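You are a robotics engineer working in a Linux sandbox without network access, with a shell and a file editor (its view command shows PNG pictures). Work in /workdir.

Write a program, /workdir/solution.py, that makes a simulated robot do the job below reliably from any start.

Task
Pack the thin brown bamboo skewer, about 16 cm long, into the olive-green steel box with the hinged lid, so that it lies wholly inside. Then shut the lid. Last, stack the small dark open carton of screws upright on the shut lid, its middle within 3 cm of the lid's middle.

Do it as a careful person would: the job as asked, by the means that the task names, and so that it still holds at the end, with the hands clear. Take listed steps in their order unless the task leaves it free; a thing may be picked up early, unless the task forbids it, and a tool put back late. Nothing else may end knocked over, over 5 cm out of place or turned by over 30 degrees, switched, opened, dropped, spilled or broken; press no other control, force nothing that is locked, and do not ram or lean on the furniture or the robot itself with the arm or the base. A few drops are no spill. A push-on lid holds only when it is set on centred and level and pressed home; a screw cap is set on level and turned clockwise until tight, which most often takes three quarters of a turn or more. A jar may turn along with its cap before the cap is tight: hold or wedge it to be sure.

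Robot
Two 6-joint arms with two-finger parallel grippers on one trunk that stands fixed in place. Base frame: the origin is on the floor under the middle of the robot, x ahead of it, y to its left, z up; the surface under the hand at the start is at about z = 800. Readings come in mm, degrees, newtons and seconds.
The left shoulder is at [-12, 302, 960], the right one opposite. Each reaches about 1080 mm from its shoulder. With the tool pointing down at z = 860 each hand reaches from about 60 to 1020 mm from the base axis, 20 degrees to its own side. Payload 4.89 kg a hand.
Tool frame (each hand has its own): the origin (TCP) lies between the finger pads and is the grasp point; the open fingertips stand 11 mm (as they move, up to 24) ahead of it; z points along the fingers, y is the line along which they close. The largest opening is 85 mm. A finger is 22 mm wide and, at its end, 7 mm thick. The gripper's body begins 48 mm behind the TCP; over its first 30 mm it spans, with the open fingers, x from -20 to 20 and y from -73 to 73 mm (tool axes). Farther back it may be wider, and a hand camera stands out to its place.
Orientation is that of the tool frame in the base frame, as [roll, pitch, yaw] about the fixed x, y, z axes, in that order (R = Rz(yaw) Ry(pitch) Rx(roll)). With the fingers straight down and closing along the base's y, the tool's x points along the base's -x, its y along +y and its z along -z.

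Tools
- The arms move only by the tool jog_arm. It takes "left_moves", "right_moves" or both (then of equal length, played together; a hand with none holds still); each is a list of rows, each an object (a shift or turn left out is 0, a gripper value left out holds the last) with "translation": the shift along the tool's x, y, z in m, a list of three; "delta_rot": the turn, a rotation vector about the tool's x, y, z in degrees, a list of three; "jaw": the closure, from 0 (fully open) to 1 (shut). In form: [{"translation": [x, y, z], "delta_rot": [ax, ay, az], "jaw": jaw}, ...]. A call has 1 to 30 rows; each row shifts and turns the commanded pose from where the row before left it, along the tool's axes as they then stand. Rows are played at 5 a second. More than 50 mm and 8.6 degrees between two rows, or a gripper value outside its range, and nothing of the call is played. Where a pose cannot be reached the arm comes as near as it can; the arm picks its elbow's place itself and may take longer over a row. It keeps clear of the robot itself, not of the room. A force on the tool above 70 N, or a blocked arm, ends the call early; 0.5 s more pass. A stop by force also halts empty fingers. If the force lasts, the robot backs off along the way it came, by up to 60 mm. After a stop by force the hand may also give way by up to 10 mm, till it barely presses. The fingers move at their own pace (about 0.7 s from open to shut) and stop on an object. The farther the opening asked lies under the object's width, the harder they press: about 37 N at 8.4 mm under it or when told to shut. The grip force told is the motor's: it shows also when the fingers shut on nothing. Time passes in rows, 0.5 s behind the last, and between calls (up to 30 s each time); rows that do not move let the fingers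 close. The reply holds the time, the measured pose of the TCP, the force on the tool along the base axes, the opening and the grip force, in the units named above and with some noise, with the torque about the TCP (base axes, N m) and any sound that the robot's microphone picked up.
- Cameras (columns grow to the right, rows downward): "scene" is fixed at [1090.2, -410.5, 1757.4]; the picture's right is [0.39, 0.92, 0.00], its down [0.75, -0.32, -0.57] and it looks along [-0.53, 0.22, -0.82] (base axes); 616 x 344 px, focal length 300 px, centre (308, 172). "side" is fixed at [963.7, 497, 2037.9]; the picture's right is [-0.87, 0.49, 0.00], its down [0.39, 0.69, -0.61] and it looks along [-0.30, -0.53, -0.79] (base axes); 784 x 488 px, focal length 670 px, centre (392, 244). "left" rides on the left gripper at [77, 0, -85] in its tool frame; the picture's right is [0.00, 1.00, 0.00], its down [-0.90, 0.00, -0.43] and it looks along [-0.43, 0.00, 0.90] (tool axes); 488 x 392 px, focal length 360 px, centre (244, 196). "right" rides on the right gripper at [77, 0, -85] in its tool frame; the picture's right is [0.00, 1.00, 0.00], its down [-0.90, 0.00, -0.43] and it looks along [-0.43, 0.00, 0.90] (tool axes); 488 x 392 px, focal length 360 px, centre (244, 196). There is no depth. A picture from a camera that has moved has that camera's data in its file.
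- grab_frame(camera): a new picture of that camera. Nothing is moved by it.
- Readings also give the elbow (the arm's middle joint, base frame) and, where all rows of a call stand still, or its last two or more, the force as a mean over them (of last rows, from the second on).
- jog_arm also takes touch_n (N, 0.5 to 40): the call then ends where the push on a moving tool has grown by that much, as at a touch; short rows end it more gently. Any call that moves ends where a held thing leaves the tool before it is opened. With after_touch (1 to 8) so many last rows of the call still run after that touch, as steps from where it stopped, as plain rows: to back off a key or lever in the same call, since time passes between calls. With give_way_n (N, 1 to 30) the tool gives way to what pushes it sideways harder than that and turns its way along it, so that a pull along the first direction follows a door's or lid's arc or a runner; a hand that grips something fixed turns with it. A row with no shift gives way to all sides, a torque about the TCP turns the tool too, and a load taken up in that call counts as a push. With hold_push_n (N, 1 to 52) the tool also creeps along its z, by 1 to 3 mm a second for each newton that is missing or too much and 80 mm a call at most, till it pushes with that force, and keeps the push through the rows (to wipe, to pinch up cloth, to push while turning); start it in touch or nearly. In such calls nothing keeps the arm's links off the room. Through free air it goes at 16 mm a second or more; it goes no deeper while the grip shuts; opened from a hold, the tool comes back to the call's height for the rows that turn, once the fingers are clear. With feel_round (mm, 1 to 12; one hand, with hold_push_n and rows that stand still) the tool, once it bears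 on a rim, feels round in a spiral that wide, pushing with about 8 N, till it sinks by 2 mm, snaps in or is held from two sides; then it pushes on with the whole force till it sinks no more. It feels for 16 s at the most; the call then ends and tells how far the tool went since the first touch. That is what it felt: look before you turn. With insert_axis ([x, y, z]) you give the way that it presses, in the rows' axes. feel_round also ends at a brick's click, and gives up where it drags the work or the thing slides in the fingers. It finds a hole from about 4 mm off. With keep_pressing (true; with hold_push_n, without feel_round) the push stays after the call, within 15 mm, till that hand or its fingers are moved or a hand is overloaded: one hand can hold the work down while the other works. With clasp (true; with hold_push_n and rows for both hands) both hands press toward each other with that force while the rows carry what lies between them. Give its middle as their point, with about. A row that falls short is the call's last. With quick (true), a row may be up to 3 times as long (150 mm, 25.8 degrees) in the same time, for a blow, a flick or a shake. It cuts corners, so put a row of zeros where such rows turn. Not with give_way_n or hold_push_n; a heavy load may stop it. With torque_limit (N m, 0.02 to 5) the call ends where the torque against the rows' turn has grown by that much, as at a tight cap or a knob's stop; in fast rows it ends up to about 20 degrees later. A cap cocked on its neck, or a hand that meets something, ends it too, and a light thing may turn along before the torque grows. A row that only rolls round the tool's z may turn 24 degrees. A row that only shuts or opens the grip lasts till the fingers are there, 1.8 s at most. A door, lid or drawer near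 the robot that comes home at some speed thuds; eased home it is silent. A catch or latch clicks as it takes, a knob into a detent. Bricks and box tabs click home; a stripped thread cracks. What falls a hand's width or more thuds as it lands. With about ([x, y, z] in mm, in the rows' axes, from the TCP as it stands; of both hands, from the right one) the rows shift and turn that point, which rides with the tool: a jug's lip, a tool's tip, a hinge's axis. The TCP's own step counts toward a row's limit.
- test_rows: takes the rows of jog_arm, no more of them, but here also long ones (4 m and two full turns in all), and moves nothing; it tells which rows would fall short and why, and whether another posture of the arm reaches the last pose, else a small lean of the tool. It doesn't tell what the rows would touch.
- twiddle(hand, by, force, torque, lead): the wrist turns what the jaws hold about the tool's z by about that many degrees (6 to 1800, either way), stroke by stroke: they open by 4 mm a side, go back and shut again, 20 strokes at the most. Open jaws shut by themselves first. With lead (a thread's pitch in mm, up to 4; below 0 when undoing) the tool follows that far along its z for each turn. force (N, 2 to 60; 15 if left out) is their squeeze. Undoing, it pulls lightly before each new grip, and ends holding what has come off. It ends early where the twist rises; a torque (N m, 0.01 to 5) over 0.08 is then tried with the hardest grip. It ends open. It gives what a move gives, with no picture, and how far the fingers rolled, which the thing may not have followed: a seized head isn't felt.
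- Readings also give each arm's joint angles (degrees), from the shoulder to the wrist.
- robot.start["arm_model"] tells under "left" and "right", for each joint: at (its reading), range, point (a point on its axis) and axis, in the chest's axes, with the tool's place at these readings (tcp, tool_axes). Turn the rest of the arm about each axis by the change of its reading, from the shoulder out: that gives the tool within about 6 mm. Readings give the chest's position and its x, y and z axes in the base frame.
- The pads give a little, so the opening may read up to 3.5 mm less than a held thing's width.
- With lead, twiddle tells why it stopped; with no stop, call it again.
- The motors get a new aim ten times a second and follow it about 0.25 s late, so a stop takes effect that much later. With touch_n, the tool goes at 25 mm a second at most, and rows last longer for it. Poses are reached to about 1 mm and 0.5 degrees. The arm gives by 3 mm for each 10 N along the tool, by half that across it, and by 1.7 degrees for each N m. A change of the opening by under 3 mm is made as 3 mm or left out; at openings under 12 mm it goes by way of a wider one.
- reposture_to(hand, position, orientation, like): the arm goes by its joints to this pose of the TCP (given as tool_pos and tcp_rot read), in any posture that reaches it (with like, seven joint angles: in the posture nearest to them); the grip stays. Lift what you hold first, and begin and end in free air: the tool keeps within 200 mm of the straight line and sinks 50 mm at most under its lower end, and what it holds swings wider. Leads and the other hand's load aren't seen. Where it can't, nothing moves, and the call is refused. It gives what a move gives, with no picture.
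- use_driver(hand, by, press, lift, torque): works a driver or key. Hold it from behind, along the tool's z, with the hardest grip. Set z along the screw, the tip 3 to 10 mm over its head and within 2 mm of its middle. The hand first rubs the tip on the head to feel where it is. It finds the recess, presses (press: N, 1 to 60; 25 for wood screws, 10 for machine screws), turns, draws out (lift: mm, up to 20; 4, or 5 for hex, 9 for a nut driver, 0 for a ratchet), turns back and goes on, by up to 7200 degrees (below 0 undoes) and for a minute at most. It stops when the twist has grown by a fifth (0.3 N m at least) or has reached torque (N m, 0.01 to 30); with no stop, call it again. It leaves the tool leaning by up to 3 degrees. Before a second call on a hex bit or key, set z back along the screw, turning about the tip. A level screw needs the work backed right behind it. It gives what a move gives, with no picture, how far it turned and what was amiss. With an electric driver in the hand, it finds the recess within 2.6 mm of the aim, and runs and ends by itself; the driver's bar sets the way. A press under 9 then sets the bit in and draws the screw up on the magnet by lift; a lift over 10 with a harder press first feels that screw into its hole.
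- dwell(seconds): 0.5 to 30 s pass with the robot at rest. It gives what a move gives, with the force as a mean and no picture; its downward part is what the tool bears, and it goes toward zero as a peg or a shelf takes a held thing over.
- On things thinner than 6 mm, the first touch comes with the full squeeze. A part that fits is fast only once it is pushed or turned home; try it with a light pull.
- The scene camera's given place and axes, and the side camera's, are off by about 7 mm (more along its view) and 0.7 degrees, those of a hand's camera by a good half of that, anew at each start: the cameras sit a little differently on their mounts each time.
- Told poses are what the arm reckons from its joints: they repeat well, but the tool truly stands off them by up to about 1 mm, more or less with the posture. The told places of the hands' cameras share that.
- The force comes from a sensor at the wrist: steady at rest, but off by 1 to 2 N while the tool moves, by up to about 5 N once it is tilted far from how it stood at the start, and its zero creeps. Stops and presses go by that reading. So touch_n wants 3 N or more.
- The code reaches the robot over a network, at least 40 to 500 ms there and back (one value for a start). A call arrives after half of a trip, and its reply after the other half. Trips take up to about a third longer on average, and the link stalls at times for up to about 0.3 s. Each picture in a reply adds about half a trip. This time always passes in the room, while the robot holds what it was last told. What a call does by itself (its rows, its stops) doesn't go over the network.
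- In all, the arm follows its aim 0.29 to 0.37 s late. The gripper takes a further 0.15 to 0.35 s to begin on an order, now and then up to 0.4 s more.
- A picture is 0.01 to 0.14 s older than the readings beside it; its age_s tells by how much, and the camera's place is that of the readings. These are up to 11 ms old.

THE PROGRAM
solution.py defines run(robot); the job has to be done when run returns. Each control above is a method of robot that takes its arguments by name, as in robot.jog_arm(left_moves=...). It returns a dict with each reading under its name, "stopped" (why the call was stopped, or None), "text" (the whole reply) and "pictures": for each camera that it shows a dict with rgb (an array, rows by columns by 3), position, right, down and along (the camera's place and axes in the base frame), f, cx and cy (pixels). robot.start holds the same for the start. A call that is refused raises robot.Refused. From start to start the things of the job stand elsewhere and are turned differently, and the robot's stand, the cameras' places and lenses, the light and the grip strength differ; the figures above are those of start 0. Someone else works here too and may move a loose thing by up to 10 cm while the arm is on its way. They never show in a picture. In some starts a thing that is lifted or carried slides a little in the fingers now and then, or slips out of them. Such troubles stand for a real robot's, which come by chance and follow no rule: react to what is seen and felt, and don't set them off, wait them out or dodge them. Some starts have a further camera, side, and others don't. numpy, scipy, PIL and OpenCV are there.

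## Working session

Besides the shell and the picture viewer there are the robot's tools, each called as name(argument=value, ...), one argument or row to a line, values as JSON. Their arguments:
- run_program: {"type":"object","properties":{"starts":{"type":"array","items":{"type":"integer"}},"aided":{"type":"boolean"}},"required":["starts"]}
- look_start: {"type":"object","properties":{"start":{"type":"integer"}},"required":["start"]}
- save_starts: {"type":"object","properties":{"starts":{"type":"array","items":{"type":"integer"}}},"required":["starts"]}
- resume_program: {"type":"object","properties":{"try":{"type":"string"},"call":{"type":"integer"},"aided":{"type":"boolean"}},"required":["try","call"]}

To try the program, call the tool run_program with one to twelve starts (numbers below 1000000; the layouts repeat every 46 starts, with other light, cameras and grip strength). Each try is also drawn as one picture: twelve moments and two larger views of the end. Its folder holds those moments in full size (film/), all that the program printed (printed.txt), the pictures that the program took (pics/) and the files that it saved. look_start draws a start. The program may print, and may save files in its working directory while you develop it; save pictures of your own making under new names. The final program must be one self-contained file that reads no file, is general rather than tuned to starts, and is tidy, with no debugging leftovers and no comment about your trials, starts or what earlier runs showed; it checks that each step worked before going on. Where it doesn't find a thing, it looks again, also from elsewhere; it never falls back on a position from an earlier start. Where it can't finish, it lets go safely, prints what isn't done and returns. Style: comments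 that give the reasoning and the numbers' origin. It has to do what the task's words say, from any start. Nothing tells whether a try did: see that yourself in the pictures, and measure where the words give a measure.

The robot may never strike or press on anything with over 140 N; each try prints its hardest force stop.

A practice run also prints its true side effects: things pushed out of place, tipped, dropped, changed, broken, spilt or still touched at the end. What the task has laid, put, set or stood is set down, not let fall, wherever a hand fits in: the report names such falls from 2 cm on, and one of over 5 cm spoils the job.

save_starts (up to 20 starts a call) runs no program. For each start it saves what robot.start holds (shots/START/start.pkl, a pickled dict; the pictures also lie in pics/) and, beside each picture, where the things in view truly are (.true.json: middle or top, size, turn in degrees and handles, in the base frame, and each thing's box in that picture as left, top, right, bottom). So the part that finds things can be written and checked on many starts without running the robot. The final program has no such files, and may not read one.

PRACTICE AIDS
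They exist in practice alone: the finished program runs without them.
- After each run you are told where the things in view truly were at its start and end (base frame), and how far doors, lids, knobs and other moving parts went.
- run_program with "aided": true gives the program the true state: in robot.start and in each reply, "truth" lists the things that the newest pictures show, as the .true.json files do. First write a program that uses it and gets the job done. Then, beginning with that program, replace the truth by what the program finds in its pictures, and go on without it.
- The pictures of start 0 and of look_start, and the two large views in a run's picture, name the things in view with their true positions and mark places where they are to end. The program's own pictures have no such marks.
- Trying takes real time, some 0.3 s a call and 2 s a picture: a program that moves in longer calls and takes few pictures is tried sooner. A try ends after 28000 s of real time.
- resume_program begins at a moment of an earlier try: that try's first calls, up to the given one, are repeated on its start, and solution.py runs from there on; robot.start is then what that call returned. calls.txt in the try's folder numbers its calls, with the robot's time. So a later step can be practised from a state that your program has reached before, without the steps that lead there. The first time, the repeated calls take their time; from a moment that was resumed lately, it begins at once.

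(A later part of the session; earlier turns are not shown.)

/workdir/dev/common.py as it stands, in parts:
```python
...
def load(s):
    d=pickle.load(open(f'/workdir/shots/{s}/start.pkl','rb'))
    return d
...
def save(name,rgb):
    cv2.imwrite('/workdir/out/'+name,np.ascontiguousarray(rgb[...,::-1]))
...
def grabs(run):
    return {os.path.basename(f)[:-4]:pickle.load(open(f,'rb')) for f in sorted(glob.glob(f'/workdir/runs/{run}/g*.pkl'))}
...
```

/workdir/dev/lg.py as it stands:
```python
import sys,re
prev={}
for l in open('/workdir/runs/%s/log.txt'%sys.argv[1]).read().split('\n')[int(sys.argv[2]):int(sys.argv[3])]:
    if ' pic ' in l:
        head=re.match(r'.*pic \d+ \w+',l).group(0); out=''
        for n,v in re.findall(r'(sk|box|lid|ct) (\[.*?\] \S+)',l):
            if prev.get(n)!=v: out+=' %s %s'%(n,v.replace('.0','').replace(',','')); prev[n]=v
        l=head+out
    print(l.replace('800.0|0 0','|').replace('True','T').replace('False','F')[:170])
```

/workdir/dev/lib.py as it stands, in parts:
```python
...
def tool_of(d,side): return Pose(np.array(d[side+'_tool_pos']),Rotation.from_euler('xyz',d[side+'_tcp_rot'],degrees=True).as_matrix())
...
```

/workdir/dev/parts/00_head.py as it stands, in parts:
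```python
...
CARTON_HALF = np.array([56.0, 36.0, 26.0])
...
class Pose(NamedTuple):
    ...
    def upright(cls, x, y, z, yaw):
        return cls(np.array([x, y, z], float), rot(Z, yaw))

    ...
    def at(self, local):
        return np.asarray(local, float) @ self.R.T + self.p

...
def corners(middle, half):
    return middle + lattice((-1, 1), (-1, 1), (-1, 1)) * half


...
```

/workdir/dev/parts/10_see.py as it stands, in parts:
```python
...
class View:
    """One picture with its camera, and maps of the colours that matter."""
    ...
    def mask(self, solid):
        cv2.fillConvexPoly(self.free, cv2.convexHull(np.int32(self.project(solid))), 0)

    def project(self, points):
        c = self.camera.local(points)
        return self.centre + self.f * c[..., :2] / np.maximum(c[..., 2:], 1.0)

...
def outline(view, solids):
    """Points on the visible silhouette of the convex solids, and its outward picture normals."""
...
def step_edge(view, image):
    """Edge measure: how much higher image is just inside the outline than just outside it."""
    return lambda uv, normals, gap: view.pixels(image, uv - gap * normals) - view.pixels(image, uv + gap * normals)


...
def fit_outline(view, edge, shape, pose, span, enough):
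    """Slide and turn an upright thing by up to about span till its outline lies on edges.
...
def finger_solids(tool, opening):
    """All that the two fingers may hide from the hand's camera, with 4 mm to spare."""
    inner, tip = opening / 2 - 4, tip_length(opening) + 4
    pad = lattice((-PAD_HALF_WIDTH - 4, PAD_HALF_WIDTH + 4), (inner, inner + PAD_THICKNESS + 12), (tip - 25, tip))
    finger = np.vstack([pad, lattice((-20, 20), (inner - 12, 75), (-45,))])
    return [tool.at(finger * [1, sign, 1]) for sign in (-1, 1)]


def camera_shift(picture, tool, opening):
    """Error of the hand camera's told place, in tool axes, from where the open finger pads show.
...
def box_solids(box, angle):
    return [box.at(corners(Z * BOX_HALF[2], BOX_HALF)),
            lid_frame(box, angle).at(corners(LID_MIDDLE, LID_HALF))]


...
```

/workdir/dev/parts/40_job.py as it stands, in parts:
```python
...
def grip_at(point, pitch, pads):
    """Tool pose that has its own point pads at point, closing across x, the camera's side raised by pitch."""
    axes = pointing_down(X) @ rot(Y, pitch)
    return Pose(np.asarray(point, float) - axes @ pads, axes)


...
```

run_program(
  starts=[15,21,24,25,38,3,13,41],
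  aided=true,
)

```text
start 15: the program ran to its end; ended at 210 s after 90 calls; force stops 0; side effects: none; picture: runs/034_start15/film.png
truly, at the start (base frame, mm): long bamboo skewer middle [946.0, -34.0, 802.0], turned -51.0 degrees; steel battery box middle [509.0, 4.0, 842.0], turned -11.0 degrees; battery box lid middle [524.0, 86.0, 949.0], turned to 105.0 degrees (shut 0.0, open 105.0); box of wood screws middle [670.0, -139.0, 826.0], turned -90.0 degrees
truly, at the end (base frame, mm): long bamboo skewer middle [508.0, 3.0, 806.0], turned 169.0 degrees; steel battery box middle [510.0, 2.0, 842.0], turned -10.0 degrees; battery box lid middle [510.0, -1.0, 890.0], turned to -0.0 degrees (shut 0.0, open 105.0); box of wood screws middle [515.0, 18.0, 917.0], turned 170.0 degrees
truly, parts that move: battery box lid turns from 0 (shut) to 105 (open) degrees: 105 at the start, -0 to 105 on the way, -0 at the end; front left motor turns from 0 (shut) to 360 (open) degrees: -0 at the start, -0 to -0 on the way, -0 at the end; rear left motor turns from 0 (shut) to 360 (open) degrees: 0 at the start, 0 to 0 on the way, 0 at the end; flight camera turns from 0 (shut) to 50 (open) degrees: 17 at the start, 17 to 17 on the way, 17 at the end
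Done: the skewer is packed, the lid shut and the carton stacked on it.

start 21: the program ran to its end; ended at 247 s after 119 calls; force stops 0; side effects: none; picture: runs/034_start21/film.png
truly, at the start (base frame, mm): long bamboo skewer middle [946.0, -34.0, 802.0], turned -51.0 degrees; steel battery box middle [569.0, 176.0, 842.0], turned 88.0 degrees; battery box lid middle [486.0, 179.0, 949.0], turned to 105.0 degrees (shut 0.0, open 105.0); box of wood screws middle [515.0, -263.0, 826.0], turned -90.0 degrees; arming switch middle [729.0, 520.0, 840.0], slid to 0.0 (shut 0.0, open 10.0); pitch stick middle [773.0, 517.0, 851.0], turned to 0.0 degrees (shut -26.0, open 26.0); flight battery middle [735.0, 300.0, 814.0], turned -90.0 degrees; radio power switch middle [777.0, 565.0, 840.0], slid to 0.0 (shut 0.0, open 10.0); beeper switch middle [729.0, 610.0, 840.0], slid to 0.0 (shut 0.0, open 10.0); throttle stick middle [764.0, 603.0, 849.0], turned to -26.0 degrees (shut -26.0, open 26.0); radio transmitter middle [769.0, 560.0, 818.0], turned -90.0 degrees; red lead of the blue battery middle [746.0, 224.0, 804.0]; black lead of the blue battery middle [756.0, 225.0, 803.0]
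truly, at the end (base frame, mm): long bamboo skewer middle [570.0, 177.0, 806.0], turned -92.0 degrees; steel battery box middle [570.0, 176.0, 842.0], turned 88.0 degrees; battery box lid middle [573.0, 176.0, 890.0], turned to -0.0 degrees (shut 0.0, open 105.0); box of wood screws middle [551.0, 177.0, 917.0], turned -92.0 degrees
truly, parts that move: battery box lid turns from 0 (shut) to 105 (open) degrees: 105 at the start, -0 to 105 on the way, -0 at the end; arming switch slides from 0 (shut) to 10 (open) mm: 0 at the start, 0 to 0 on the way, 0 at the end; pitch stick turns from -26 (shut) to 26 (open) degrees: 0 at the start, 0 to 0 on the way, 0 at the end; radio power switch slides from 0 (shut) to 10 (open) mm: 0 at the start, 0 to 0 on the way, 0 at the end; beeper switch slides from 0 (shut) to 10 (open) mm: 0 at the start, 0 to 0 on the way, 0 at the end; throttle stick turns from -26 (shut) to 26 (open) degrees: -26 at the start, -26 to -26 on the way, -26 at the end; front left motor turns from 0 (shut) to 360 (open) degrees: -0 at the start, -0 to -0 on the way, -0 at the end; rear left motor turns from 0 (shut) to 360 (open) degrees: 0 at the start, 0 to 0 on the way, 0 at the end
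Setback: what the hand held has slipped out.
Done: the skewer is packed, the lid shut and the carton stacked on it.

start 24: the program ran to its end; ended at 180 s after 85 calls; force stops 0; side effects: none; picture: runs/034_start24/film.png
truly, at the start (base frame, mm): long bamboo skewer middle [896.0, -34.0, 802.0], turned -51.0 degrees; steel battery box middle [560.0, 40.0, 842.0], turned 13.0 degrees; battery box lid middle [541.0, 121.0, 949.0], turned to 105.0 degrees (shut 0.0, open 105.0); box of wood screws middle [414.0, -209.0, 826.0], turned -90.0 degrees; flight battery middle [685.0, 300.0, 814.0], turned -90.0 degrees; blue battery plug middle [685.0, 171.0, 804.0], turned 0.0 degrees; red lead of the blue battery middle [696.0, 224.0, 804.0]; black lead of the blue battery middle [706.0, 225.0, 803.0]; flight battery middle [590.0, -460.0, 814.0], turned -90.0 degrees; clockwise spare propeller middle [490.0, -460.0, 803.0], turned -78.0 degrees; anticlockwise spare propeller middle [430.0, -460.0, 803.0], turned -96.0 degrees
truly, at the end (base frame, mm): long bamboo skewer middle [561.0, 39.0, 806.0], turned 14.0 degrees; steel battery box middle [560.0, 38.0, 842.0], turned 14.0 degrees; battery box lid middle [561.0, 36.0, 890.0], turned to -0.0 degrees (shut 0.0, open 105.0); box of wood screws middle [556.0, 55.0, 917.0], turned -166.0 degrees
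truly, parts that move: battery box lid turns from 0 (shut) to 105 (open) degrees: 105 at the start, -0 to 105 on the way, -0 at the end; front left motor turns from 0 (shut) to 360 (open) degrees: -0 at the start, -0 to -0 on the way, -0 at the end; rear left motor turns from 0 (shut) to 360 (open) degrees: 0 at the start, 0 to 0 on the way, 0 at the end; flight camera turns from 0 (shut) to 50 (open) degrees: 17 at the start, 17 to 17 on the way, 17 at the end; pitch stick turns from -26 (shut) to 26 (open) degrees: 0 at the start, 0 to 0 on the way, 0 at the end
Setback: what the hand held has slipped out.
Done: the skewer is packed, the lid shut and the carton stacked on it.

start 25: the program ran to its end; ended at 137 s after 65 calls; force stops 0; side effects: none; picture: runs/034_start25/film.png
truly, at the start (base frame, mm): long bamboo skewer middle [896.0, -134.0, 802.0], turned -51.0 degrees; steel battery box middle [508.0, 37.0, 842.0], turned 87.0 degrees; battery box lid middle [425.0, 41.0, 949.0], turned to 105.0 degrees (shut 0.0, open 105.0); box of wood screws middle [501.0, -289.0, 826.0], turned -90.0 degrees
truly, at the end (base frame, mm): long bamboo skewer middle [503.0, 36.0, 806.0], turned -93.0 degrees; steel battery box middle [505.0, 36.0, 842.0], turned 88.0 degrees; battery box lid middle [507.0, 36.0, 890.0], turned to -0.0 degrees (shut 0.0, open 105.0); box of wood screws middle [486.0, 39.0, 917.0], turned -93.0 degrees; anticlockwise spare propeller middle [430.0, -560.0, 803.0], turned -96.0 degrees; clockwise spare propeller middle [490.0, -560.0, 803.0], turned -78.0 degrees; marker pen middle [430.0, 760.0, 809.0], turned -80.0 degrees
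truly, parts that move: battery box lid turns from 0 (shut) to 105 (open) degrees: 105 at the start, -0 to 105 on the way, -0 at the end; front left motor turns from 0 (shut) to 360 (open) degrees: -0 at the start, -0 to -0 on the way, -0 at the end; flight camera turns from 0 (shut) to 50 (open) degrees: 17 at the start, 17 to 17 on the way, 17 at the end
Done: the skewer is packed, the lid shut and the carton stacked on it.

start 38: the program ran to its end; ended at 193 s after 69 calls; force stops 0; side effects: none; picture: runs/034_start38/film.png
truly, at the start (base frame, mm): long bamboo skewer middle [896.0, -84.0, 802.0], turned -51.0 degrees; steel battery box middle [544.0, 97.0, 842.0], turned 49.0 degrees; battery box lid middle [481.0, 151.0, 949.0], turned to 105.0 degrees (shut 0.0, open 105.0); box of wood screws middle [607.0, -363.0, 826.0], turned -90.0 degrees; flight battery middle [685.0, 250.0, 814.0], turned -90.0 degrees; red lead of the blue battery middle [696.0, 174.0, 804.0]; blue battery plug middle [685.0, 121.0, 804.0], turned 0.0 degrees
truly, at the end (base frame, mm): long bamboo skewer middle [544.0, 96.0, 806.0], turned -130.0 degrees; steel battery box middle [544.0, 96.0, 842.0], turned 50.0 degrees; battery box lid middle [546.0, 94.0, 890.0], turned to -0.0 degrees (shut 0.0, open 105.0); box of wood screws middle [532.0, 109.0, 917.0], turned -130.0 degrees; anticlockwise spare propeller middle [430.0, -510.0, 803.0], turned -96.0 degrees
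truly, parts that move: battery box lid turns from 0 (shut) to 105 (open) degrees: 105 at the start, 0 to 105 on the way, -0 at the end; front left motor turns from 0 (shut) to 360 (open) degrees: -0 at the start, -0 to -0 on the way, -0 at the end; flight camera turns from 0 (shut) to 50 (open) degrees: 17 at the start, 17 to 17 on the way, 17 at the end; quadcopter battery connector turns from -10 (shut) to 60 (open) degrees: -0 at the start, -0 to -0 on the way, -0 at the end; front right motor turns from 0 (shut) to 360 (open) degrees: -0 at the start, -0 to -0 on the way, -0 at the end; charger go key slides from 0 (shut) to 2 (open) mm: -0 at the start, -0 to -0 on the way, -0 at the end; charger end key slides from 0 (shut) to 2 (open) mm: -0 at the start, -0 to -0 on the way, -0 at the end; charger mode dial turns from 0 (shut) to 120 (open) degrees: 120 at the start, 120 to 120 on the way, 120 at the end
Done: the skewer is packed, the lid shut and the carton stacked on it.

start 3: the program ran to its end; ended at 206 s after 97 calls; force stops 0; side effects: none; picture: runs/034_start3/film.png
truly, at the start (base frame, mm): long bamboo skewer middle [946.0, -34.0, 802.0], turned -51.0 degrees; steel battery box middle [550.0, 212.0, 842.0], turned 6.0 degrees; battery box lid middle [542.0, 295.0, 949.0], turned to 105.0 degrees (shut 0.0, open 105.0); box of wood screws middle [494.0, -94.0, 826.0], turned -90.0 degrees; anticlockwise spare propeller middle [480.0, -460.0, 803.0], turned -96.0 degrees; clockwise spare propeller middle [540.0, -460.0, 803.0], turned -78.0 degrees; flight battery middle [640.0, -460.0, 814.0], turned -90.0 degrees; purple battery plug middle [640.0, -589.0, 804.0], turned 0.0 degrees; red lead of the purple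 battery middle [651.0, -536.0, 804.0]
truly, at the end (base frame, mm): long bamboo skewer middle [549.0, 212.0, 806.0], turned -175.0 degrees; steel battery box middle [551.0, 210.0, 842.0], turned 6.0 degrees; battery box lid middle [551.0, 208.0, 890.0], turned to -0.0 degrees (shut 0.0, open 105.0); box of wood screws middle [551.0, 227.0, 917.0], turned -174.0 degrees
truly, parts that move: battery box lid turns from 0 (shut) to 105 (open) degrees: 105 at the start, -0 to 105 on the way, -0 at the end; front left motor turns from 0 (shut) to 360 (open) degrees: -0 at the start, -0 to -0 on the way, -0 at the end; rear left motor turns from 0 (shut) to 360 (open) degrees: 0 at the start, 0 to 0 on the way, 0 at the end; flight camera turns from 0 (shut) to 50 (open) degrees: 17 at the start, 17 to 17 on the way, 17 at the end; pitch stick turns from -26 (shut) to 26 (open) degrees: 0 at the start, 0 to 0 on the way, 0 at the end; quadcopter battery connector turns from -10 (shut) to 60 (open) degrees: -0 at the start, -0 to -0 on the way, -0 at the end; throttle stick turns from -26 (shut) to 26 (open) degrees: -26 at the start, -26 to -26 on the way, -26 at the end
Done: the skewer is packed, the lid shut and the carton stacked on it.

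start 13: the program ran to its end; ended at 147 s after 68 calls; force stops 0; side effects: none; picture: runs/034_start13/film.png
truly, at the start (base frame, mm): long bamboo skewer middle [896.0, -84.0, 802.0], turned -51.0 degrees; steel battery box middle [507.0, 412.0, 842.0], turned -90.0 degrees; battery box lid middle [590.0, 413.0, 949.0], turned to 105.0 degrees (shut 0.0, open 105.0); box of wood screws middle [596.0, -146.0, 826.0], turned -90.0 degrees
truly, at the end (base frame, mm): long bamboo skewer middle [505.0, 417.0, 806.0], turned -89.0 degrees; steel battery box middle [505.0, 413.0, 842.0], turned -89.0 degrees; battery box lid middle [503.0, 413.0, 890.0], turned to -0.0 degrees (shut 0.0, open 105.0); box of wood screws middle [523.0, 413.0, 917.0], turned 90.0 degrees; anticlockwise spare propeller middle [430.0, -510.0, 803.0], turned -96.0 degrees; clockwise spare propeller middle [490.0, -510.0, 803.0], turned -78.0 degrees
truly, parts that move: battery box lid turns from 0 (shut) to 105 (open) degrees: 105 at the start, -0 to 105 on the way, -0 at the end; pitch stick turns from -26 (shut) to 26 (open) degrees: 0 at the start, 0 to 0 on the way, 0 at the end; beeper switch slides from 0 (shut) to 10 (open) mm: 0 at the start, 0 to 0 on the way, 0 at the end; throttle stick turns from -26 (shut) to 26 (open) degrees: -26 at the start, -26 to -26 on the way, -26 at the end; radio power switch slides from 0 (shut) to 10 (open) mm: 0 at the start, 0 to 0 on the way, 0 at the end; front left motor turns from 0 (shut) to 360 (open) degrees: -0 at the start, -0 to -0 on the way, -0 at the end; rear left motor turns from 0 (shut) to 360 (open) degrees: 0 at the start, 0 to 0 on the way, 0 at the end; board holder thumbscrew turns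 from 0 (shut) to 300 (open) degrees: 300 at the start, 300 to 300 on the way, 300 at the end
Done: the skewer is packed, the lid shut and the carton stacked on it.

start 41: the program ran to its end; ended at 131 s after 67 calls; force stops 0; side effects: none; picture: runs/034_start41/film.png
truly, at the start (base frame, mm): long bamboo skewer middle [846.0, -84.0, 802.0], turned -51.0 degrees; steel battery box middle [400.0, 48.0, 842.0], turned -84.0 degrees; battery box lid middle [483.0, 56.0, 949.0], turned to 105.0 degrees (shut 0.0, open 105.0); box of wood screws middle [460.0, -357.0, 826.0], turned -90.0 degrees
truly, at the end (base frame, mm): long bamboo skewer middle [402.0, 48.0, 806.0], turned 95.0 degrees; steel battery box middle [399.0, 48.0, 842.0], turned -84.0 degrees; battery box lid middle [397.0, 48.0, 890.0], turned to -0.0 degrees (shut 0.0, open 105.0); box of wood screws middle [416.0, 51.0, 917.0], turned -84.0 degrees; anticlockwise spare propeller middle [380.0, -510.0, 803.0], turned -96.0 degrees; clockwise spare propeller middle [440.0, -510.0, 803.0], turned -78.0 degrees; purple battery plug middle [540.0, -639.0, 804.0], turned 0.0 degrees
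truly, parts that move: battery box lid turns from 0 (shut) to 105 (open) degrees: 105 at the start, -0 to 105 on the way, -0 at the end; front left motor turns from 0 (shut) to 360 (open) degrees: -0 at the start, -0 to -0 on the way, -0 at the end; rear left motor turns from 0 (shut) to 360 (open) degrees: 0 at the start, 0 to 0 on the way, 0 at the end; flight camera turns from 0 (shut) to 50 (open) degrees: 17 at the start, 17 to 17 on the way, 17 at the end; charger go key slides from 0 (shut) to 2 (open) mm: -0 at the start, -0 to -0 on the way, -0 at the end; charger end key slides from 0 (shut) to 2 (open) mm: -0 at the start, -0 to -0 on the way, -0 at the end
Done: the skewer is packed, the lid shut and the carton stacked on it.
```

```bash
cd /workdir/dev; python3 sm.py 034; cat slides.py; python3 slides.py 034 | cut -c1-220; ls /workdir/runs | cut -d_ -f1 | uniq -c | tr '\n' ' '
```

```text
034_start13 sk [-4.  0.] ct [ 0. 18.] d=20 z=917 pics 13   box 0.99 last 0.97 147.3 cpu 6.77
      84.1    !! [heard: thud] None
034_start15 sk [-2.  1.] ct [ 2. 17.] d=20 z=917 pics 16 relay  box 0.96 last 0.97 209.5 cpu 8.20
034_start21 sk [1. 0.] ct [ 0. 19.] d=22 z=917 pics 20 relay  box 1.0 last 1.0 247.2 cpu 11.16
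      80.5    !! [] stopped in row 6 (left hand): the held thing left the tool; the commanded pose is now the measured one
034_start24 sk [1. 1.] ct [ 0. 17.] d=20 z=917 pics 16   box 0.66 last 1.0 180.4 cpu 8.12
      32.1    !! [] stopped in row 5 (left hand): the held thing left the tool; the commanded pose is now the measured one
034_start25 sk [-0.  2.] ct [ 2. 19.] d=21 z=917 pics 13   box 0.97 last 0.94 136.7 cpu 6.42
034_start3 sk [-2.  2.] ct [ 2. 17.] d=19 z=917 pics 16 relay  box 0.98 last 0.97 206.1 cpu 8.16
034_start38 sk [0. 0.] ct [ 2. 18.] d=21 z=917 pics 13   box 0.96 last 0.97 192.8 cpu 8.07
034_start41 sk [0. 3.] ct [-1. 17.] d=19 z=917 pics 13   box 1.0 last 1.0 131.4 cpu 7.11
import sys,glob,re,os
for d in sorted(sum((glob.glob('/workdir/runs/%s*'%a) for a in sys.argv[1:]),[]),key=lambda d:(int(d.split('start')[1]),d)):
    if not os.path.exists(d+'/log.txt'): continue
    out=[];t0=None;what=''
    for l in open(d+'/log.txt'):
        w=l.split()
        if len(w)<2: continue
        if w[1]=='width':
            t0=float(w[0]); x=float(w[2]); what='S' if 1<x<6 else 'C' if x>50 else 'H' if x>1 else '0'
            if what=='0': out.append('miss')
        if w[1]=='touch':
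            m=re.findall(r'\(([-\d.]+) ([-\d.]+) ([-\d.]+)\|',l)
            out.append('%s%+.1f(%.0fs)'%(what,float(m[0][2])-float(m[1][2]),float(w[0])-t0))
        if '!!' in l and ('left the tool' in l or 'thud' in l): out.append('%s-OUT%s@%.1f'%(what,'thud'*('thud' in l),float(w[0])-t0))
        elif '!!' in l: out.append('['+l.split('hand): ')[-1][:45].strip()+']')
    print(os.path.basename(d),' '.join(out))
034_start3 S+0.0(18s) S+1.0(20s) C-0.2(24s)
034_start13 S+1.8(21s) H-OUTthud@12.5 C+0.6(20s)
034_start15 S+0.1(24s) S+0.9(24s) C+0.5(18s)
034_start21 S-0.3(18s) S-OUT@3.1 S+0.5(18s) C+14.8(44s)
034_start24 S-OUT@2.9 S+0.4(24s) C+2.9(17s)
034_start25 S+2.4(18s) C+6.0(16s)
034_start38 S+1.3(21s) C+1.0(21s)
034_start41 S+2.1(21s) C+0.6(15s)
      1 004       1 005       1 006       6 007       3 008       4 009       1 010       2 011       1 012       4 013       8 014       8 015       8 016      10 017      11 018       8 019       1 020       1 021       1 022       1 023       1 024       7 025       1 026       1 027       1 028       1 029       1 030       1 031       1 032       2 033       8 034 
```

```bash
cd /workdir/runs; for d in 0[12][0-9]_* 03[0-4]_*; do if grep -q "left the tool" $d/log.txt 2>/dev/null; then echo "== $d"; grep -B3 -A1 "left the tool" $d/log.txt | cut -c1-200 | grep -v " pic "; fi; done | head -150
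```

```text
== 013_start20
30.1 last [[(942.0 -76.6 800.0|0 0 -50.3) 130.00 [True False]]]
39.5 width 4.20
50.0    !! [heard: thud] stopped in row 28 (left hand): the held thing left the tool; the commanded pose is now the measured one
== 014_start7
18.8 last [[(941.8 -74.7 800.0|0 0 -50.3) 130.00 [True False]]]
29.0 width 4.00
32.8    !! [] stopped in row 10 (left hand): the held thing left the tool; the commanded pose is now the measured one
== 015_start44
32.8 width 4.00
48.3 held (-55.5 0.0 26.4|180 -18 0.0)
52.7    !! [] stopped in row 1 (left hand): the held thing left the tool; the commanded pose is now the measured one
== 015_start7
66.0 last [[(759.7 -1.0 800.0|0 0 59.9) 135.00 [False True]]]
74.0 width 4.00
78.0    !! [] stopped in row 9 (left hand): the held thing left the tool; the commanded pose is now the measured one
== 017_start21
88.0 last [[(605.7 -140.2 800.0|0 0 4.0) 147.00 [False True]]]
97.8 width 4.10
100.6    !! [] stopped in row 5 (left hand): the held thing left the tool; the commanded pose is now the measured one
== 017_start23
26.3 last [[(899.1 -137.2 800.0|0 0 -50.7) 150.00 [False True]]]
36.1 width 4.10
39.4    !! [] stopped in row 5 (right hand): the held thing left the tool; the commanded pose is now the measured one
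--
60.4 last [[(892.1 -137.1 800.0|0 0 -50.8) 154.00 [True False]]]
69.4 width 4.10
78.3    !! [heard: thud] stopped in row 20 (right hand): the held thing left the tool; the commanded pose is now the measured one
== 017_start31
105.7 last (403.4 -175.7 800.0|0 0 89.7) 0.97
112.9 width 72.00
115.9    !! [] stopped in row 6 (left hand): the held thing left the tool; the commanded pose is now the measured one
== 018_start41
16.5 last [[(844.4 -80.6 800.0|0 0 -50.8) 140.00 [True False]]]
24.8 width 4.20
28.0    !! [] stopped in row 8 (left hand): the held thing left the tool; the commanded pose is now the measured one
--
48.8 last [[(822.9 -69.1 800.0|0 0 -51.4) 154.00 [True False]]]
57.1 width 4.20
65.4    !! [heard: thud] stopped in row 21 (left hand): the held thing left the tool; the commanded pose is now the measured one
== 019_start21
24.4 last [[(941.3 -27.5 800.0|0 0 -50.6) 133.00 [True False]]]
33.1 width 4.10
35.9    !! [] stopped in row 5 (left hand): the held thing left the tool; the commanded pose is now the measured one
--
224.8 last (513.8 -264.7 800.0|0 0 90.2) 1.00
232.1 width 72.00
235.1    !! [] stopped in row 6 (left hand): the held thing left the tool; the commanded pose is now the measured one
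== 019_start25
35.2 width 4.10
47.6 refit (503.6 35.2 800.0|0 0 86.7) 0.79 105.00
49.3    !! [heard: thud] stopped in row 4 (right hand): the held thing left the tool; the commanded pose is now the measured one
== 028_start25
107.5 last (499.1 -289.7 800.0|0 0 90.0) 0.94
115.1 width 72.20
118.3    !! [] stopped in row 7 (left hand): the held thing left the tool; the commanded pose is now the measured one
== 031_start25
92.0 last [[(902.8 -147.7 800.0|0 0 -52.5) 138.00 [False True]]]
101.2 width 4.10
110.0    !! [heard: thud] stopped in row 19 (right hand): the held thing left the tool; the commanded pose is now the measured one
== 034_start21
67.6 last [[(592.6 -79.9 800.0|0 0 0.0) 136.00 [True False]]]
77.4 width 4.10
80.5    !! [] stopped in row 6 (left hand): the held thing left the tool; the commanded pose is now the measured one
== 034_start24
18.4 last [[(888.6 -23.8 800.0|0 0 -50.5) 126.00 [True False]]]
29.2 width 4.10
32.1    !! [] stopped in row 5 (left hand): the held thing left the tool; the commanded pose is now the measured one
```

```bash
cd /workdir/dev; python3 lg.py 034_start13 0 100 | sed -n '14,30p'; echo; python3 lg.py 034_start21 0 100 | tail -22; grep -l "thud" /workdir/runs/0{17,18,19,25}_*/log.txt | xargs grep -H thud | cut -c1-150
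```

```text
62.9   pic 5 left
62.9 box (506.5 412.1 | -89.6) 1.00 105.00
62.9 swing left [1 30 0 0]
66.0   pic 6 left
66.0 refit (506.3 409.4 | -89.4) 0.99 105.00
66.0    test every row is in reach
71.6 width 7.90 [-1.1  0.2  2.3]
84.1    !! [heard: thud] None
84.1 swung (464.5 410.8 929.9|-180 0 -89.6) (466.4 410.4 932.5|180 0 -89.5) [-1.1  0.1  1.5]
88.8   pic 7 left sk [505 417 806] -89 box [505 413 842] -89 lid [503 413 890] -0
88.8 box (504.9 411.9 | -89.5) 1.00 0.00
94.8   pic 8 left
94.8 carton (594.7 -146.5 | 90.0) 0.96
94.8 take left (594.7 -146.5 830.0|180 0 90.0) (0.0 0.0 30.0|180 0 0.0)
102.7   pic 9 left
102.7 last (594.7 -146.7 | 90.0) 0.97
110.9 width 71.90

150.2    test every row is in reach
155.7 width 8.00 [2.  0.  0.4]
168.2 swung (610.2 173.7 931.1|-179 0 87.8) (609.6 173.7 932.5|180 0 87.9) [-2.3  2.3  3.4]
173.7   pic 13 left sk [570 177 806] -92 box [570 176 842] 88 lid [573 176 890] -0
173.7 box (569.1 174.4 | 88.1) 1.00 0.00
178.6   pic 14 left
178.6 carton (512.9 -264.3 | 90.3) 1.00
178.6 take left (512.9 -264.3 830.0|180 0 90.3) (0.0 0.0 30.0|180 0 0.0)
182.0   pic 15 left
182.0 last (513.8 -264.4 | 90.1) 1.00
190.5 width 72.00
197.9   pic 16 left ct [552 211 1001] -92
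197.9 refit (577.5 175.2 | 87.4) 0.00 0.00
208.1   pic 17 right ct [401 620 1211] 31
208.1 box (568.1 175.0 | 88.4) 1.00 0.00
234.4 touch (551.1 175.5 935.8|-180 -0 88.2) (551.1 175.5 921.0|180 0 88.4)
239.7   pic 18 left ct [551 177 917] -92
239.7 carton (549.6 175.1 891.0|0 0 88.2) 0.67
239.7 refit (569.2 174.1 | 87.8) 0.98 0.00
242.7   pic 19 left
247.2 cpu 11.16

/workdir/runs/017_start23/log.txt:78.3    !! [heard: thud] stopped in row 20 (right hand): the held thing left the tool; the commanded pose is now the
/workdir/runs/018_start41/log.txt:65.4    !! [heard: thud] stopped in row 21 (left hand): the held thing left the tool; the commanded pose is now the 
/workdir/runs/019_start21/log.txt:273.9    !! [heard: thud] None
/workdir/runs/019_start25/log.txt:49.3    !! [heard: thud] stopped in row 4 (right hand): the held thing left the tool; the commanded pose is now the grep: /workdir/runs/025_*/log.txt: No such file or directory
```

```bash
cd /workdir/runs; sed -n '28,48p' 034_start13/calls.txt | cut -c1-220; echo; tail -28 034_start21/calls.txt | cut -c1-200
```

```text
28 61.4 s grab_frame
29 62.9 s jog_arm
30 63.0 s grab_frame
31 66.0 s jog_arm
32 66.2 s grab_frame
33 66.3 s test_rows
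34 67.6 s jog_arm
35 70.2 s jog_arm
36 71.6 s jog_arm
37 80.2 s jog_arm
38 84.1 s jog_arm
39 85.4 s jog_arm
40 87.3 s jog_arm
41 88.8 s jog_arm
42 88.9 s grab_frame
43 94.8 s jog_arm
44 94.9 s grab_frame
45 101.2 s jog_arm
46 102.7 s jog_arm
47 102.8 s grab_frame
48 104.8 s jog_arm

92 191.8 s jog_arm
93 194.3 s jog_arm
94 197.9 s jog_arm
95 198.0 s grab_frame
96 202.5 s jog_arm
97 208.1 s jog_arm
98 208.1 s grab_frame
99 215.1 s jog_arm
100 219.4 s jog_arm
101 221.4 s jog_arm
102 224.9 s jog_arm
103 225.8 s jog_arm
104 226.8 s jog_arm
105 227.7 s jog_arm
106 228.6 s jog_arm
107 229.6 s jog_arm
108 230.7 s jog_arm
109 231.6 s jog_arm
110 232.5 s jog_arm
111 233.5 s jog_arm
112 234.4 s jog_arm
113 236.2 s jog_arm
114 238.3 s jog_arm
115 239.7 s jog_arm
116 239.8 s grab_frame
117 242.7 s jog_arm
118 242.8 s grab_frame
119 247.2 s jog_arm
```

```bash
cd /workdir/dev; python3 m.py 034_start21 16 18; cat m.py; grep -h " refit" /workdir/runs/0{17,18,19,34}_*/log.txt | awk '{print $(NF-1), $NF}' | sort -k2,2n -k1,1n | awk '{a[$2]=a[$2]" "$1} END{for(k in a) print k":"a[k]}'
```

```text
from common import *
import sys
ims=[]
for a in sys.argv[1:]:
    if '_' in a: G=grabs(a); run=a; continue
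    k=[k for k in G if int(k[1:].split('_')[0])==int(a)][0]
    ims.append(label(list(G[k]['pictures'].values())[0]['rgb'],run[4:]+' '+k))
save('m.png',montage(ims,min(4,len(ims))))
97.00: 0.89 0.96
105.00: 0.71 0.79 0.81 0.86 0.86 0.87 0.88 0.89 0.89 0.89 0.90 0.91 0.91 0.92 0.93 0.94 0.94 0.94 0.95 0.95 0.95 0.95 0.95 0.95 0.95 0.95 0.95 0.95 0.96 0.96 0.97 0.97 0.97 0.97 0.97 0.97 0.97 0.97 0.97 0.97 0.98 0.98 0.98 0.98 0.98 0.98 0.99 0.99 0.99 0.99 0.99 0.99 0.99 1.00 1.00 1.00 1.00 1.00 1.00 1.00 1.00 1.00 1.00 1.00 1.00 1.00 1.00 1.00 1.00 1.00 1.00 1.00 1.00
101.00: 0.99
0.00: 0.00 0.00 0.50 0.78 0.79 0.79 0.83 0.90 0.92 0.92 0.92 0.92 0.93 0.93 0.94 0.94 0.94 0.94 0.95 0.95 0.95 0.96 0.96 0.96 0.96 0.97 0.97 0.97 0.98 0.98 0.98 0.98 0.98 0.99 0.99 0.99 0.99 0.99 0.99 0.99 0.99 1.00 1.00 1.00 1.00 1.00 1.00 1.00 1.00 1.00 1.00 1.00 1.00 1.00 1.00 1.00 1.00 1.00 1.00 1.00 1.00 1.00 1.00 1.00 1.00 1.00 1.00 1.00 1.00 1.00 1.00 1.00 1.00 1.00
```

View /workdir/out/m.png

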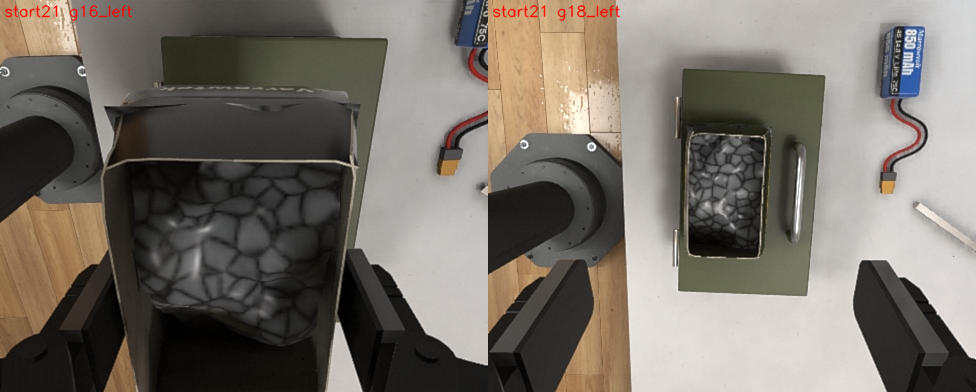

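```bash
cd /workdir/dev; cat lib.py common.py | head -70; grep -H " refit" /workdir/runs/0{17,18,19,34}_*/log.txt | awk '$(NF-1)<0.6'
```

```text
import glob
exec(''.join(open(f).read() for f in sorted(glob.glob('/workdir/dev/parts/*.py'))))
from common import *
def tool_of(d,side): return Pose(np.array(d[side+'_tool_pos']),Rotation.from_euler('xyz',d[side+'_tcp_rot'],degrees=True).as_matrix())
def wrap(a,m=360): return (a+m/2)%m-m/2
def cached():
    for run,k,pic,sh,tool,op,T in pickle.load(open('/workdir/dev/cache.pkl','rb')):
        tool=Pose(*tool); yield run[4:]+' '+k,pic,tool,op,View(pic,sh,finger_solids(tool,op)),T
def true_carton(T):
    c=T['box of wood screws']; return Pose.upright(*(np.array(c['centre'])-26*Z),c['yaw'])
def true_box(T):
    t=T['steel battery box']; return Pose.upright(*t['centre'][:2],800,t['yaw'])
import pickle, json, glob, os, numpy as np, cv2
def load(s):
    d=pickle.load(open(f'/workdir/shots/{s}/start.pkl','rb'))
    return d
def truth(s):
    T={}
    for f in glob.glob(f'/workdir/shots/{s}/pics/*.true.json'):
        cam=f.split('_')[-1].split('.')[0]
        for t in json.load(open(f))['things']:
            T.setdefault(t['name'],dict(t,cams=[]))['cams'].append(cam)
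    return T
def starts():
    return sorted(int(x) for x in os.listdir('/workdir/shots'))
def save(name,rgb):
    cv2.imwrite('/workdir/out/'+name,np.ascontiguousarray(rgb[...,::-1]))
def montage(ims,cols):
    h=max(i.shape[0] for i in ims); w=max(i.shape[1] for i in ims)
    rows=(len(ims)+cols-1)//cols
    M=np.zeros((rows*h,cols*w,3),np.uint8)
    for k,i in enumerate(ims):
        r,c=divmod(k,cols); M[r*h:r*h+i.shape[0],c*w:c*w+i.shape[1]]=i
    return M
def proj(p,X):
    X=np.asarray(X,float)-p['position']
    z=X@p['along']
    return np.stack([p['cx']+p['f']*(X@p['right'])/z,p['cy']+p['f']*(X@p['down'])/z],-1)
def crop(p,X,r,size=400):
    u,v=proj(p,X); d=(np.asarray(X)-p['position'])@p['along']; h=r*p['f']/d
    s=size/(2*h)
    M=np.array([[s,0,size/2-u*s],[0,s,size/2-v*s]])
    return cv2.warpAffine(p['rgb'],M,(size,size),flags=cv2.INTER_CUBIC)
def grabs(run):
    return {os.path.basename(f)[:-4]:pickle.load(open(f,'rb')) for f in sorted(glob.glob(f'/workdir/runs/{run}/g*.pkl'))}
def label(im,t):
    im=im.copy(); cv2.putText(im,t,(4,16),0,.5,(255,0,0),1,cv2.LINE_AA); return im
def ray(p,u,v):
    d=p['along']+p['right']*(u-p['cx'])/p['f']+p['down']*(v-p['cy'])/p['f']; return d/np.linalg.norm(d)
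def tri(obs):
    A=np.zeros((3,3));b=np.zeros(3)
    for p,u,v in obs:
        d=ray(p,u,v);M=np.eye(3)-np.outer(d,d);A+=M;b+=M@p['position']
    return np.linalg.solve(A,b)
/workdir/runs/018_start39/log.txt:117.3 refit (480.6 168.9 800.0|0 0 -92.9) 0.00 0.00
/workdir/runs/019_start21/log.txt:311.2 refit (566.5 175.9 800.0|0 0 88.5) 0.50 0.00
/workdir/runs/034_start21/log.txt:197.9 refit (577.5 175.2 800.0|0 0 87.4) 0.00 0.00
```

```bash
cd /workdir/dev; cat > dbg1.py <<'E'
from lib import *
def trace(*a): pass
run='034_start21'; G=grabs(run)
sh=[]
for k,g in G.items():
    if 'left' in k and g['left_grip_width']>83:
        s,sup=camera_shift(g['pictures']['left'],tool_of(g,'left'),g['left_grip_width']); sh.append(s); print(k,s.round(1),sup)
g=G['g16_left']; tool=tool_of(g,'left'); print(g['left_grip_width'])
v=View(g['pictures']['left'],tool.R@np.median(sh,0),finger_solids(tool,g['left_grip_width']))
held=grip_at((0,0,30),0,(0,0,0)).inverse
v.mask((tool@held).at(corners(Z*26,CARTON_HALF+1)))
box=Pose.upright(569.1,174.4,800,88.1)
edge = step_edge(v, 0.6 * v.olive + 0.8 * np.clip(1 - v.light, 0, 0.7))
b,found,local=fit_outline(v,edge,lambda p:box_solids(p,0),box,10,0.5)
print(b.p,b.yaw,len(found)); print(np.c_[local.round(),found.round(2)][::3])
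im=cv2.resize(g['pictures']['left']['rgb']*(0.5+0.5*v.free[...,None]),None,fx=2,fy=2).astype(np.uint8)
for P,c in((box,(0,255,0)),(b,(255,0,0))):
    for u in v.project(outline(v,box_solids(P,0))[0]): cv2.circle(im,tuple(np.int32(u*2+.5)),1,c,-1)
save('m.png',im)
E
python3 dbg1.py
```

```text
g00_left [-2.6  2.8  2.6] 0.9852941176470589
g01_left [-1.8  2.6  2.9] 0.8529411764705882
g02_left [-2.5  2.8  2.8] 0.9852941176470589
g03_left [-2.3  2.6  2.8] 1.0
g04_left [-2.5  2.6  2.8] 1.0
g05_left [-2.1  2.6  3. ] 1.0
g06_left [-3.1  2.6  3.8] 0.4411764705882353
g07_left [-2.2  2.8  2.3] 0.8823529411764706
g08_left [-1.8  3.   2.6] 1.0
g10_left [-3.4  3.   4.2] 0.6764705882352942
g11_left [-2.   2.8  2.1] 0.9705882352941176
g13_left [-1.9  3.   2.6] 0.9117647058823529
g14_left [-1.8  2.8  2.2] 1.0
g15_left [-1.6  2.8  2.4] 0.9264705882352942
g18_left [-2.2  2.6  3. ] 1.0
g19_left [-1.5  2.8  2.4] 0.9705882352941176
66.8
[577.38125  175.259375 800.      ] 87.41693715369318 102
[[ 1.00000000e+02  6.00000000e+01  6.40000000e+01  7.09999979e-01]
 [ 1.00000000e+02  5.60000000e+01  0.00000000e+00  5.79999983e-01]
 [ 1.00000000e+02  4.50000000e+01  0.00000000e+00  5.40000021e-01]
 [ 1.00000000e+02  3.40000000e+01  0.00000000e+00  6.10000014e-01]
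 [ 1.00000000e+02  2.20000000e+01  0.00000000e+00  5.60000002e-01]
 [ 1.00000000e+02  1.10000000e+01  0.00000000e+00  5.50000012e-01]
 [ 1.00000000e+02 -0.00000000e+00  0.00000000e+00  5.19999981e-01]
 [ 1.00000000e+02 -1.10000000e+01  0.00000000e+00  5.60000002e-01]
 [ 1.00000000e+02 -2.30000000e+01  0.00000000e+00  5.79999983e-01]
 [ 1.00000000e+02 -3.40000000e+01  0.00000000e+00  5.69999993e-01]
 [ 1.00000000e+02 -4.50000000e+01  0.00000000e+00  7.09999979e-01]
 [ 1.00000000e+02 -5.60000000e+01  0.00000000e+00  1.00000000e+00]
 [ 1.00000000e+02 -6.00000000e+01  2.80000000e+01  9.80000019e-01]
 [ 1.00000000e+02 -6.00000000e+01  5.70000000e+01  8.79999995e-01]
 [ 9.50000000e+01 -6.20000000e+01  9.10000000e+01  9.99999978e-03]
 [ 8.40000000e+01 -6.20000000e+01  9.10000000e+01  1.99999996e-02]
 [ 7.40000000e+01 -6.20000000e+01  9.10000000e+01  0.00000000e+00]
 [ 7.70000000e+01  6.20000000e+01  9.10000000e+01  0.00000000e+00]
 [ 8.80000000e+01  6.20000000e+01  9.10000000e+01  0.00000000e+00]
 [ 9.80000000e+01  6.20000000e+01  9.10000000e+01  0.00000000e+00]
 [ 1.02000000e+02  5.40000000e+01  8.60000000e+01  6.80000007e-01]
 [ 1.02000000e+02  4.50000000e+01  8.60000000e+01  6.10000014e-01]
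 [ 1.02000000e+02  3.70000000e+01  8.60000000e+01  5.89999974e-01]
 [ 1.02000000e+02  2.90000000e+01  8.60000000e+01  6.00000024e-01]
 [ 1.02000000e+02  2.10000000e+01  8.60000000e+01  6.00000024e-01]
 [ 1.02000000e+02  1.20000000e+01  8.60000000e+01  5.89999974e-01]
 [ 1.02000000e+02  4.00000000e+00  8.60000000e+01  5.69999993e-01]
 [ 1.02000000e+02 -4.00000000e+00  8.60000000e+01  5.79999983e-01]
 [ 1.02000000e+02 -1.20000000e+01  8.60000000e+01  5.69999993e-01]
 [ 1.02000000e+02 -2.10000000e+01  8.60000000e+01  6.00000024e-01]
 [ 1.02000000e+02 -2.90000000e+01  8.60000000e+01  9.39999998e-01]
 [ 1.02000000e+02 -3.70000000e+01  8.60000000e+01  9.90000010e-01]
 [ 1.02000000e+02 -4.50000000e+01  8.60000000e+01  1.01999998e+00]
 [ 1.02000000e+02 -5.40000000e+01  8.60000000e+01  1.01999998e+00]]
```

View /workdir/out/m.png

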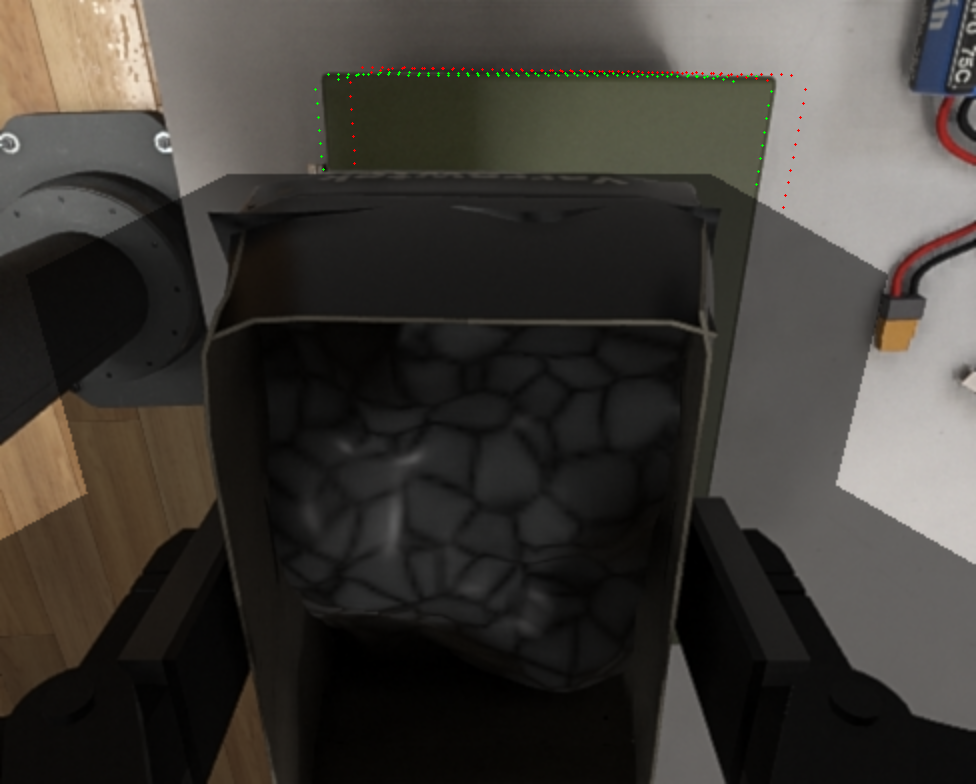

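```bash
cd /workdir/dev; ls; cat cache.py; python3 - <<'E'
import pickle
c=pickle.load(open('cache.pkl','rb')); print(len(c), c[0][0], c[-1][0])
E
```

```text
bag.py
build.py
cache.pkl
cache.py
col.py
common.py
dbg1.py
devtail.py
e1.py
e10.py
e11.py
e12.py
e13.py
e14.py
e15.py
e16.py
e17.py
e18.py
e19.py
e2.py
e20.py
e21.py
e22.py
e23.py
e24.py
e25.py
e26.py
e27.py
e3.py
e4.py
e5.py
e6.py
e7.py
e8.py
e9.py
ed.py
exp2.py
exp3.py
exp4.py
exp5.py
exp6.py
exp_tail.py
feas.py
feas2.py
kin.py
lg.py
lib.py
m.py
mkexp.py
mot.py
ov.py
ov2.py
parts
piv.py
q.py
slides.py
sm.py
st.py
t1.py
x1.py
from st import *
out=[]
for run in sys.argv[1:]:
    for k,d,tool,op,v,T in views(run):
        out.append((run,k,list(d['pictures'].values())[0],v.camera.p-list(d['pictures'].values())[0]['position'],tuple(tool),op,T))
pickle.dump(out,open('cache.pkl','wb')); print(len(out))
583 015_start10 018_start45
```

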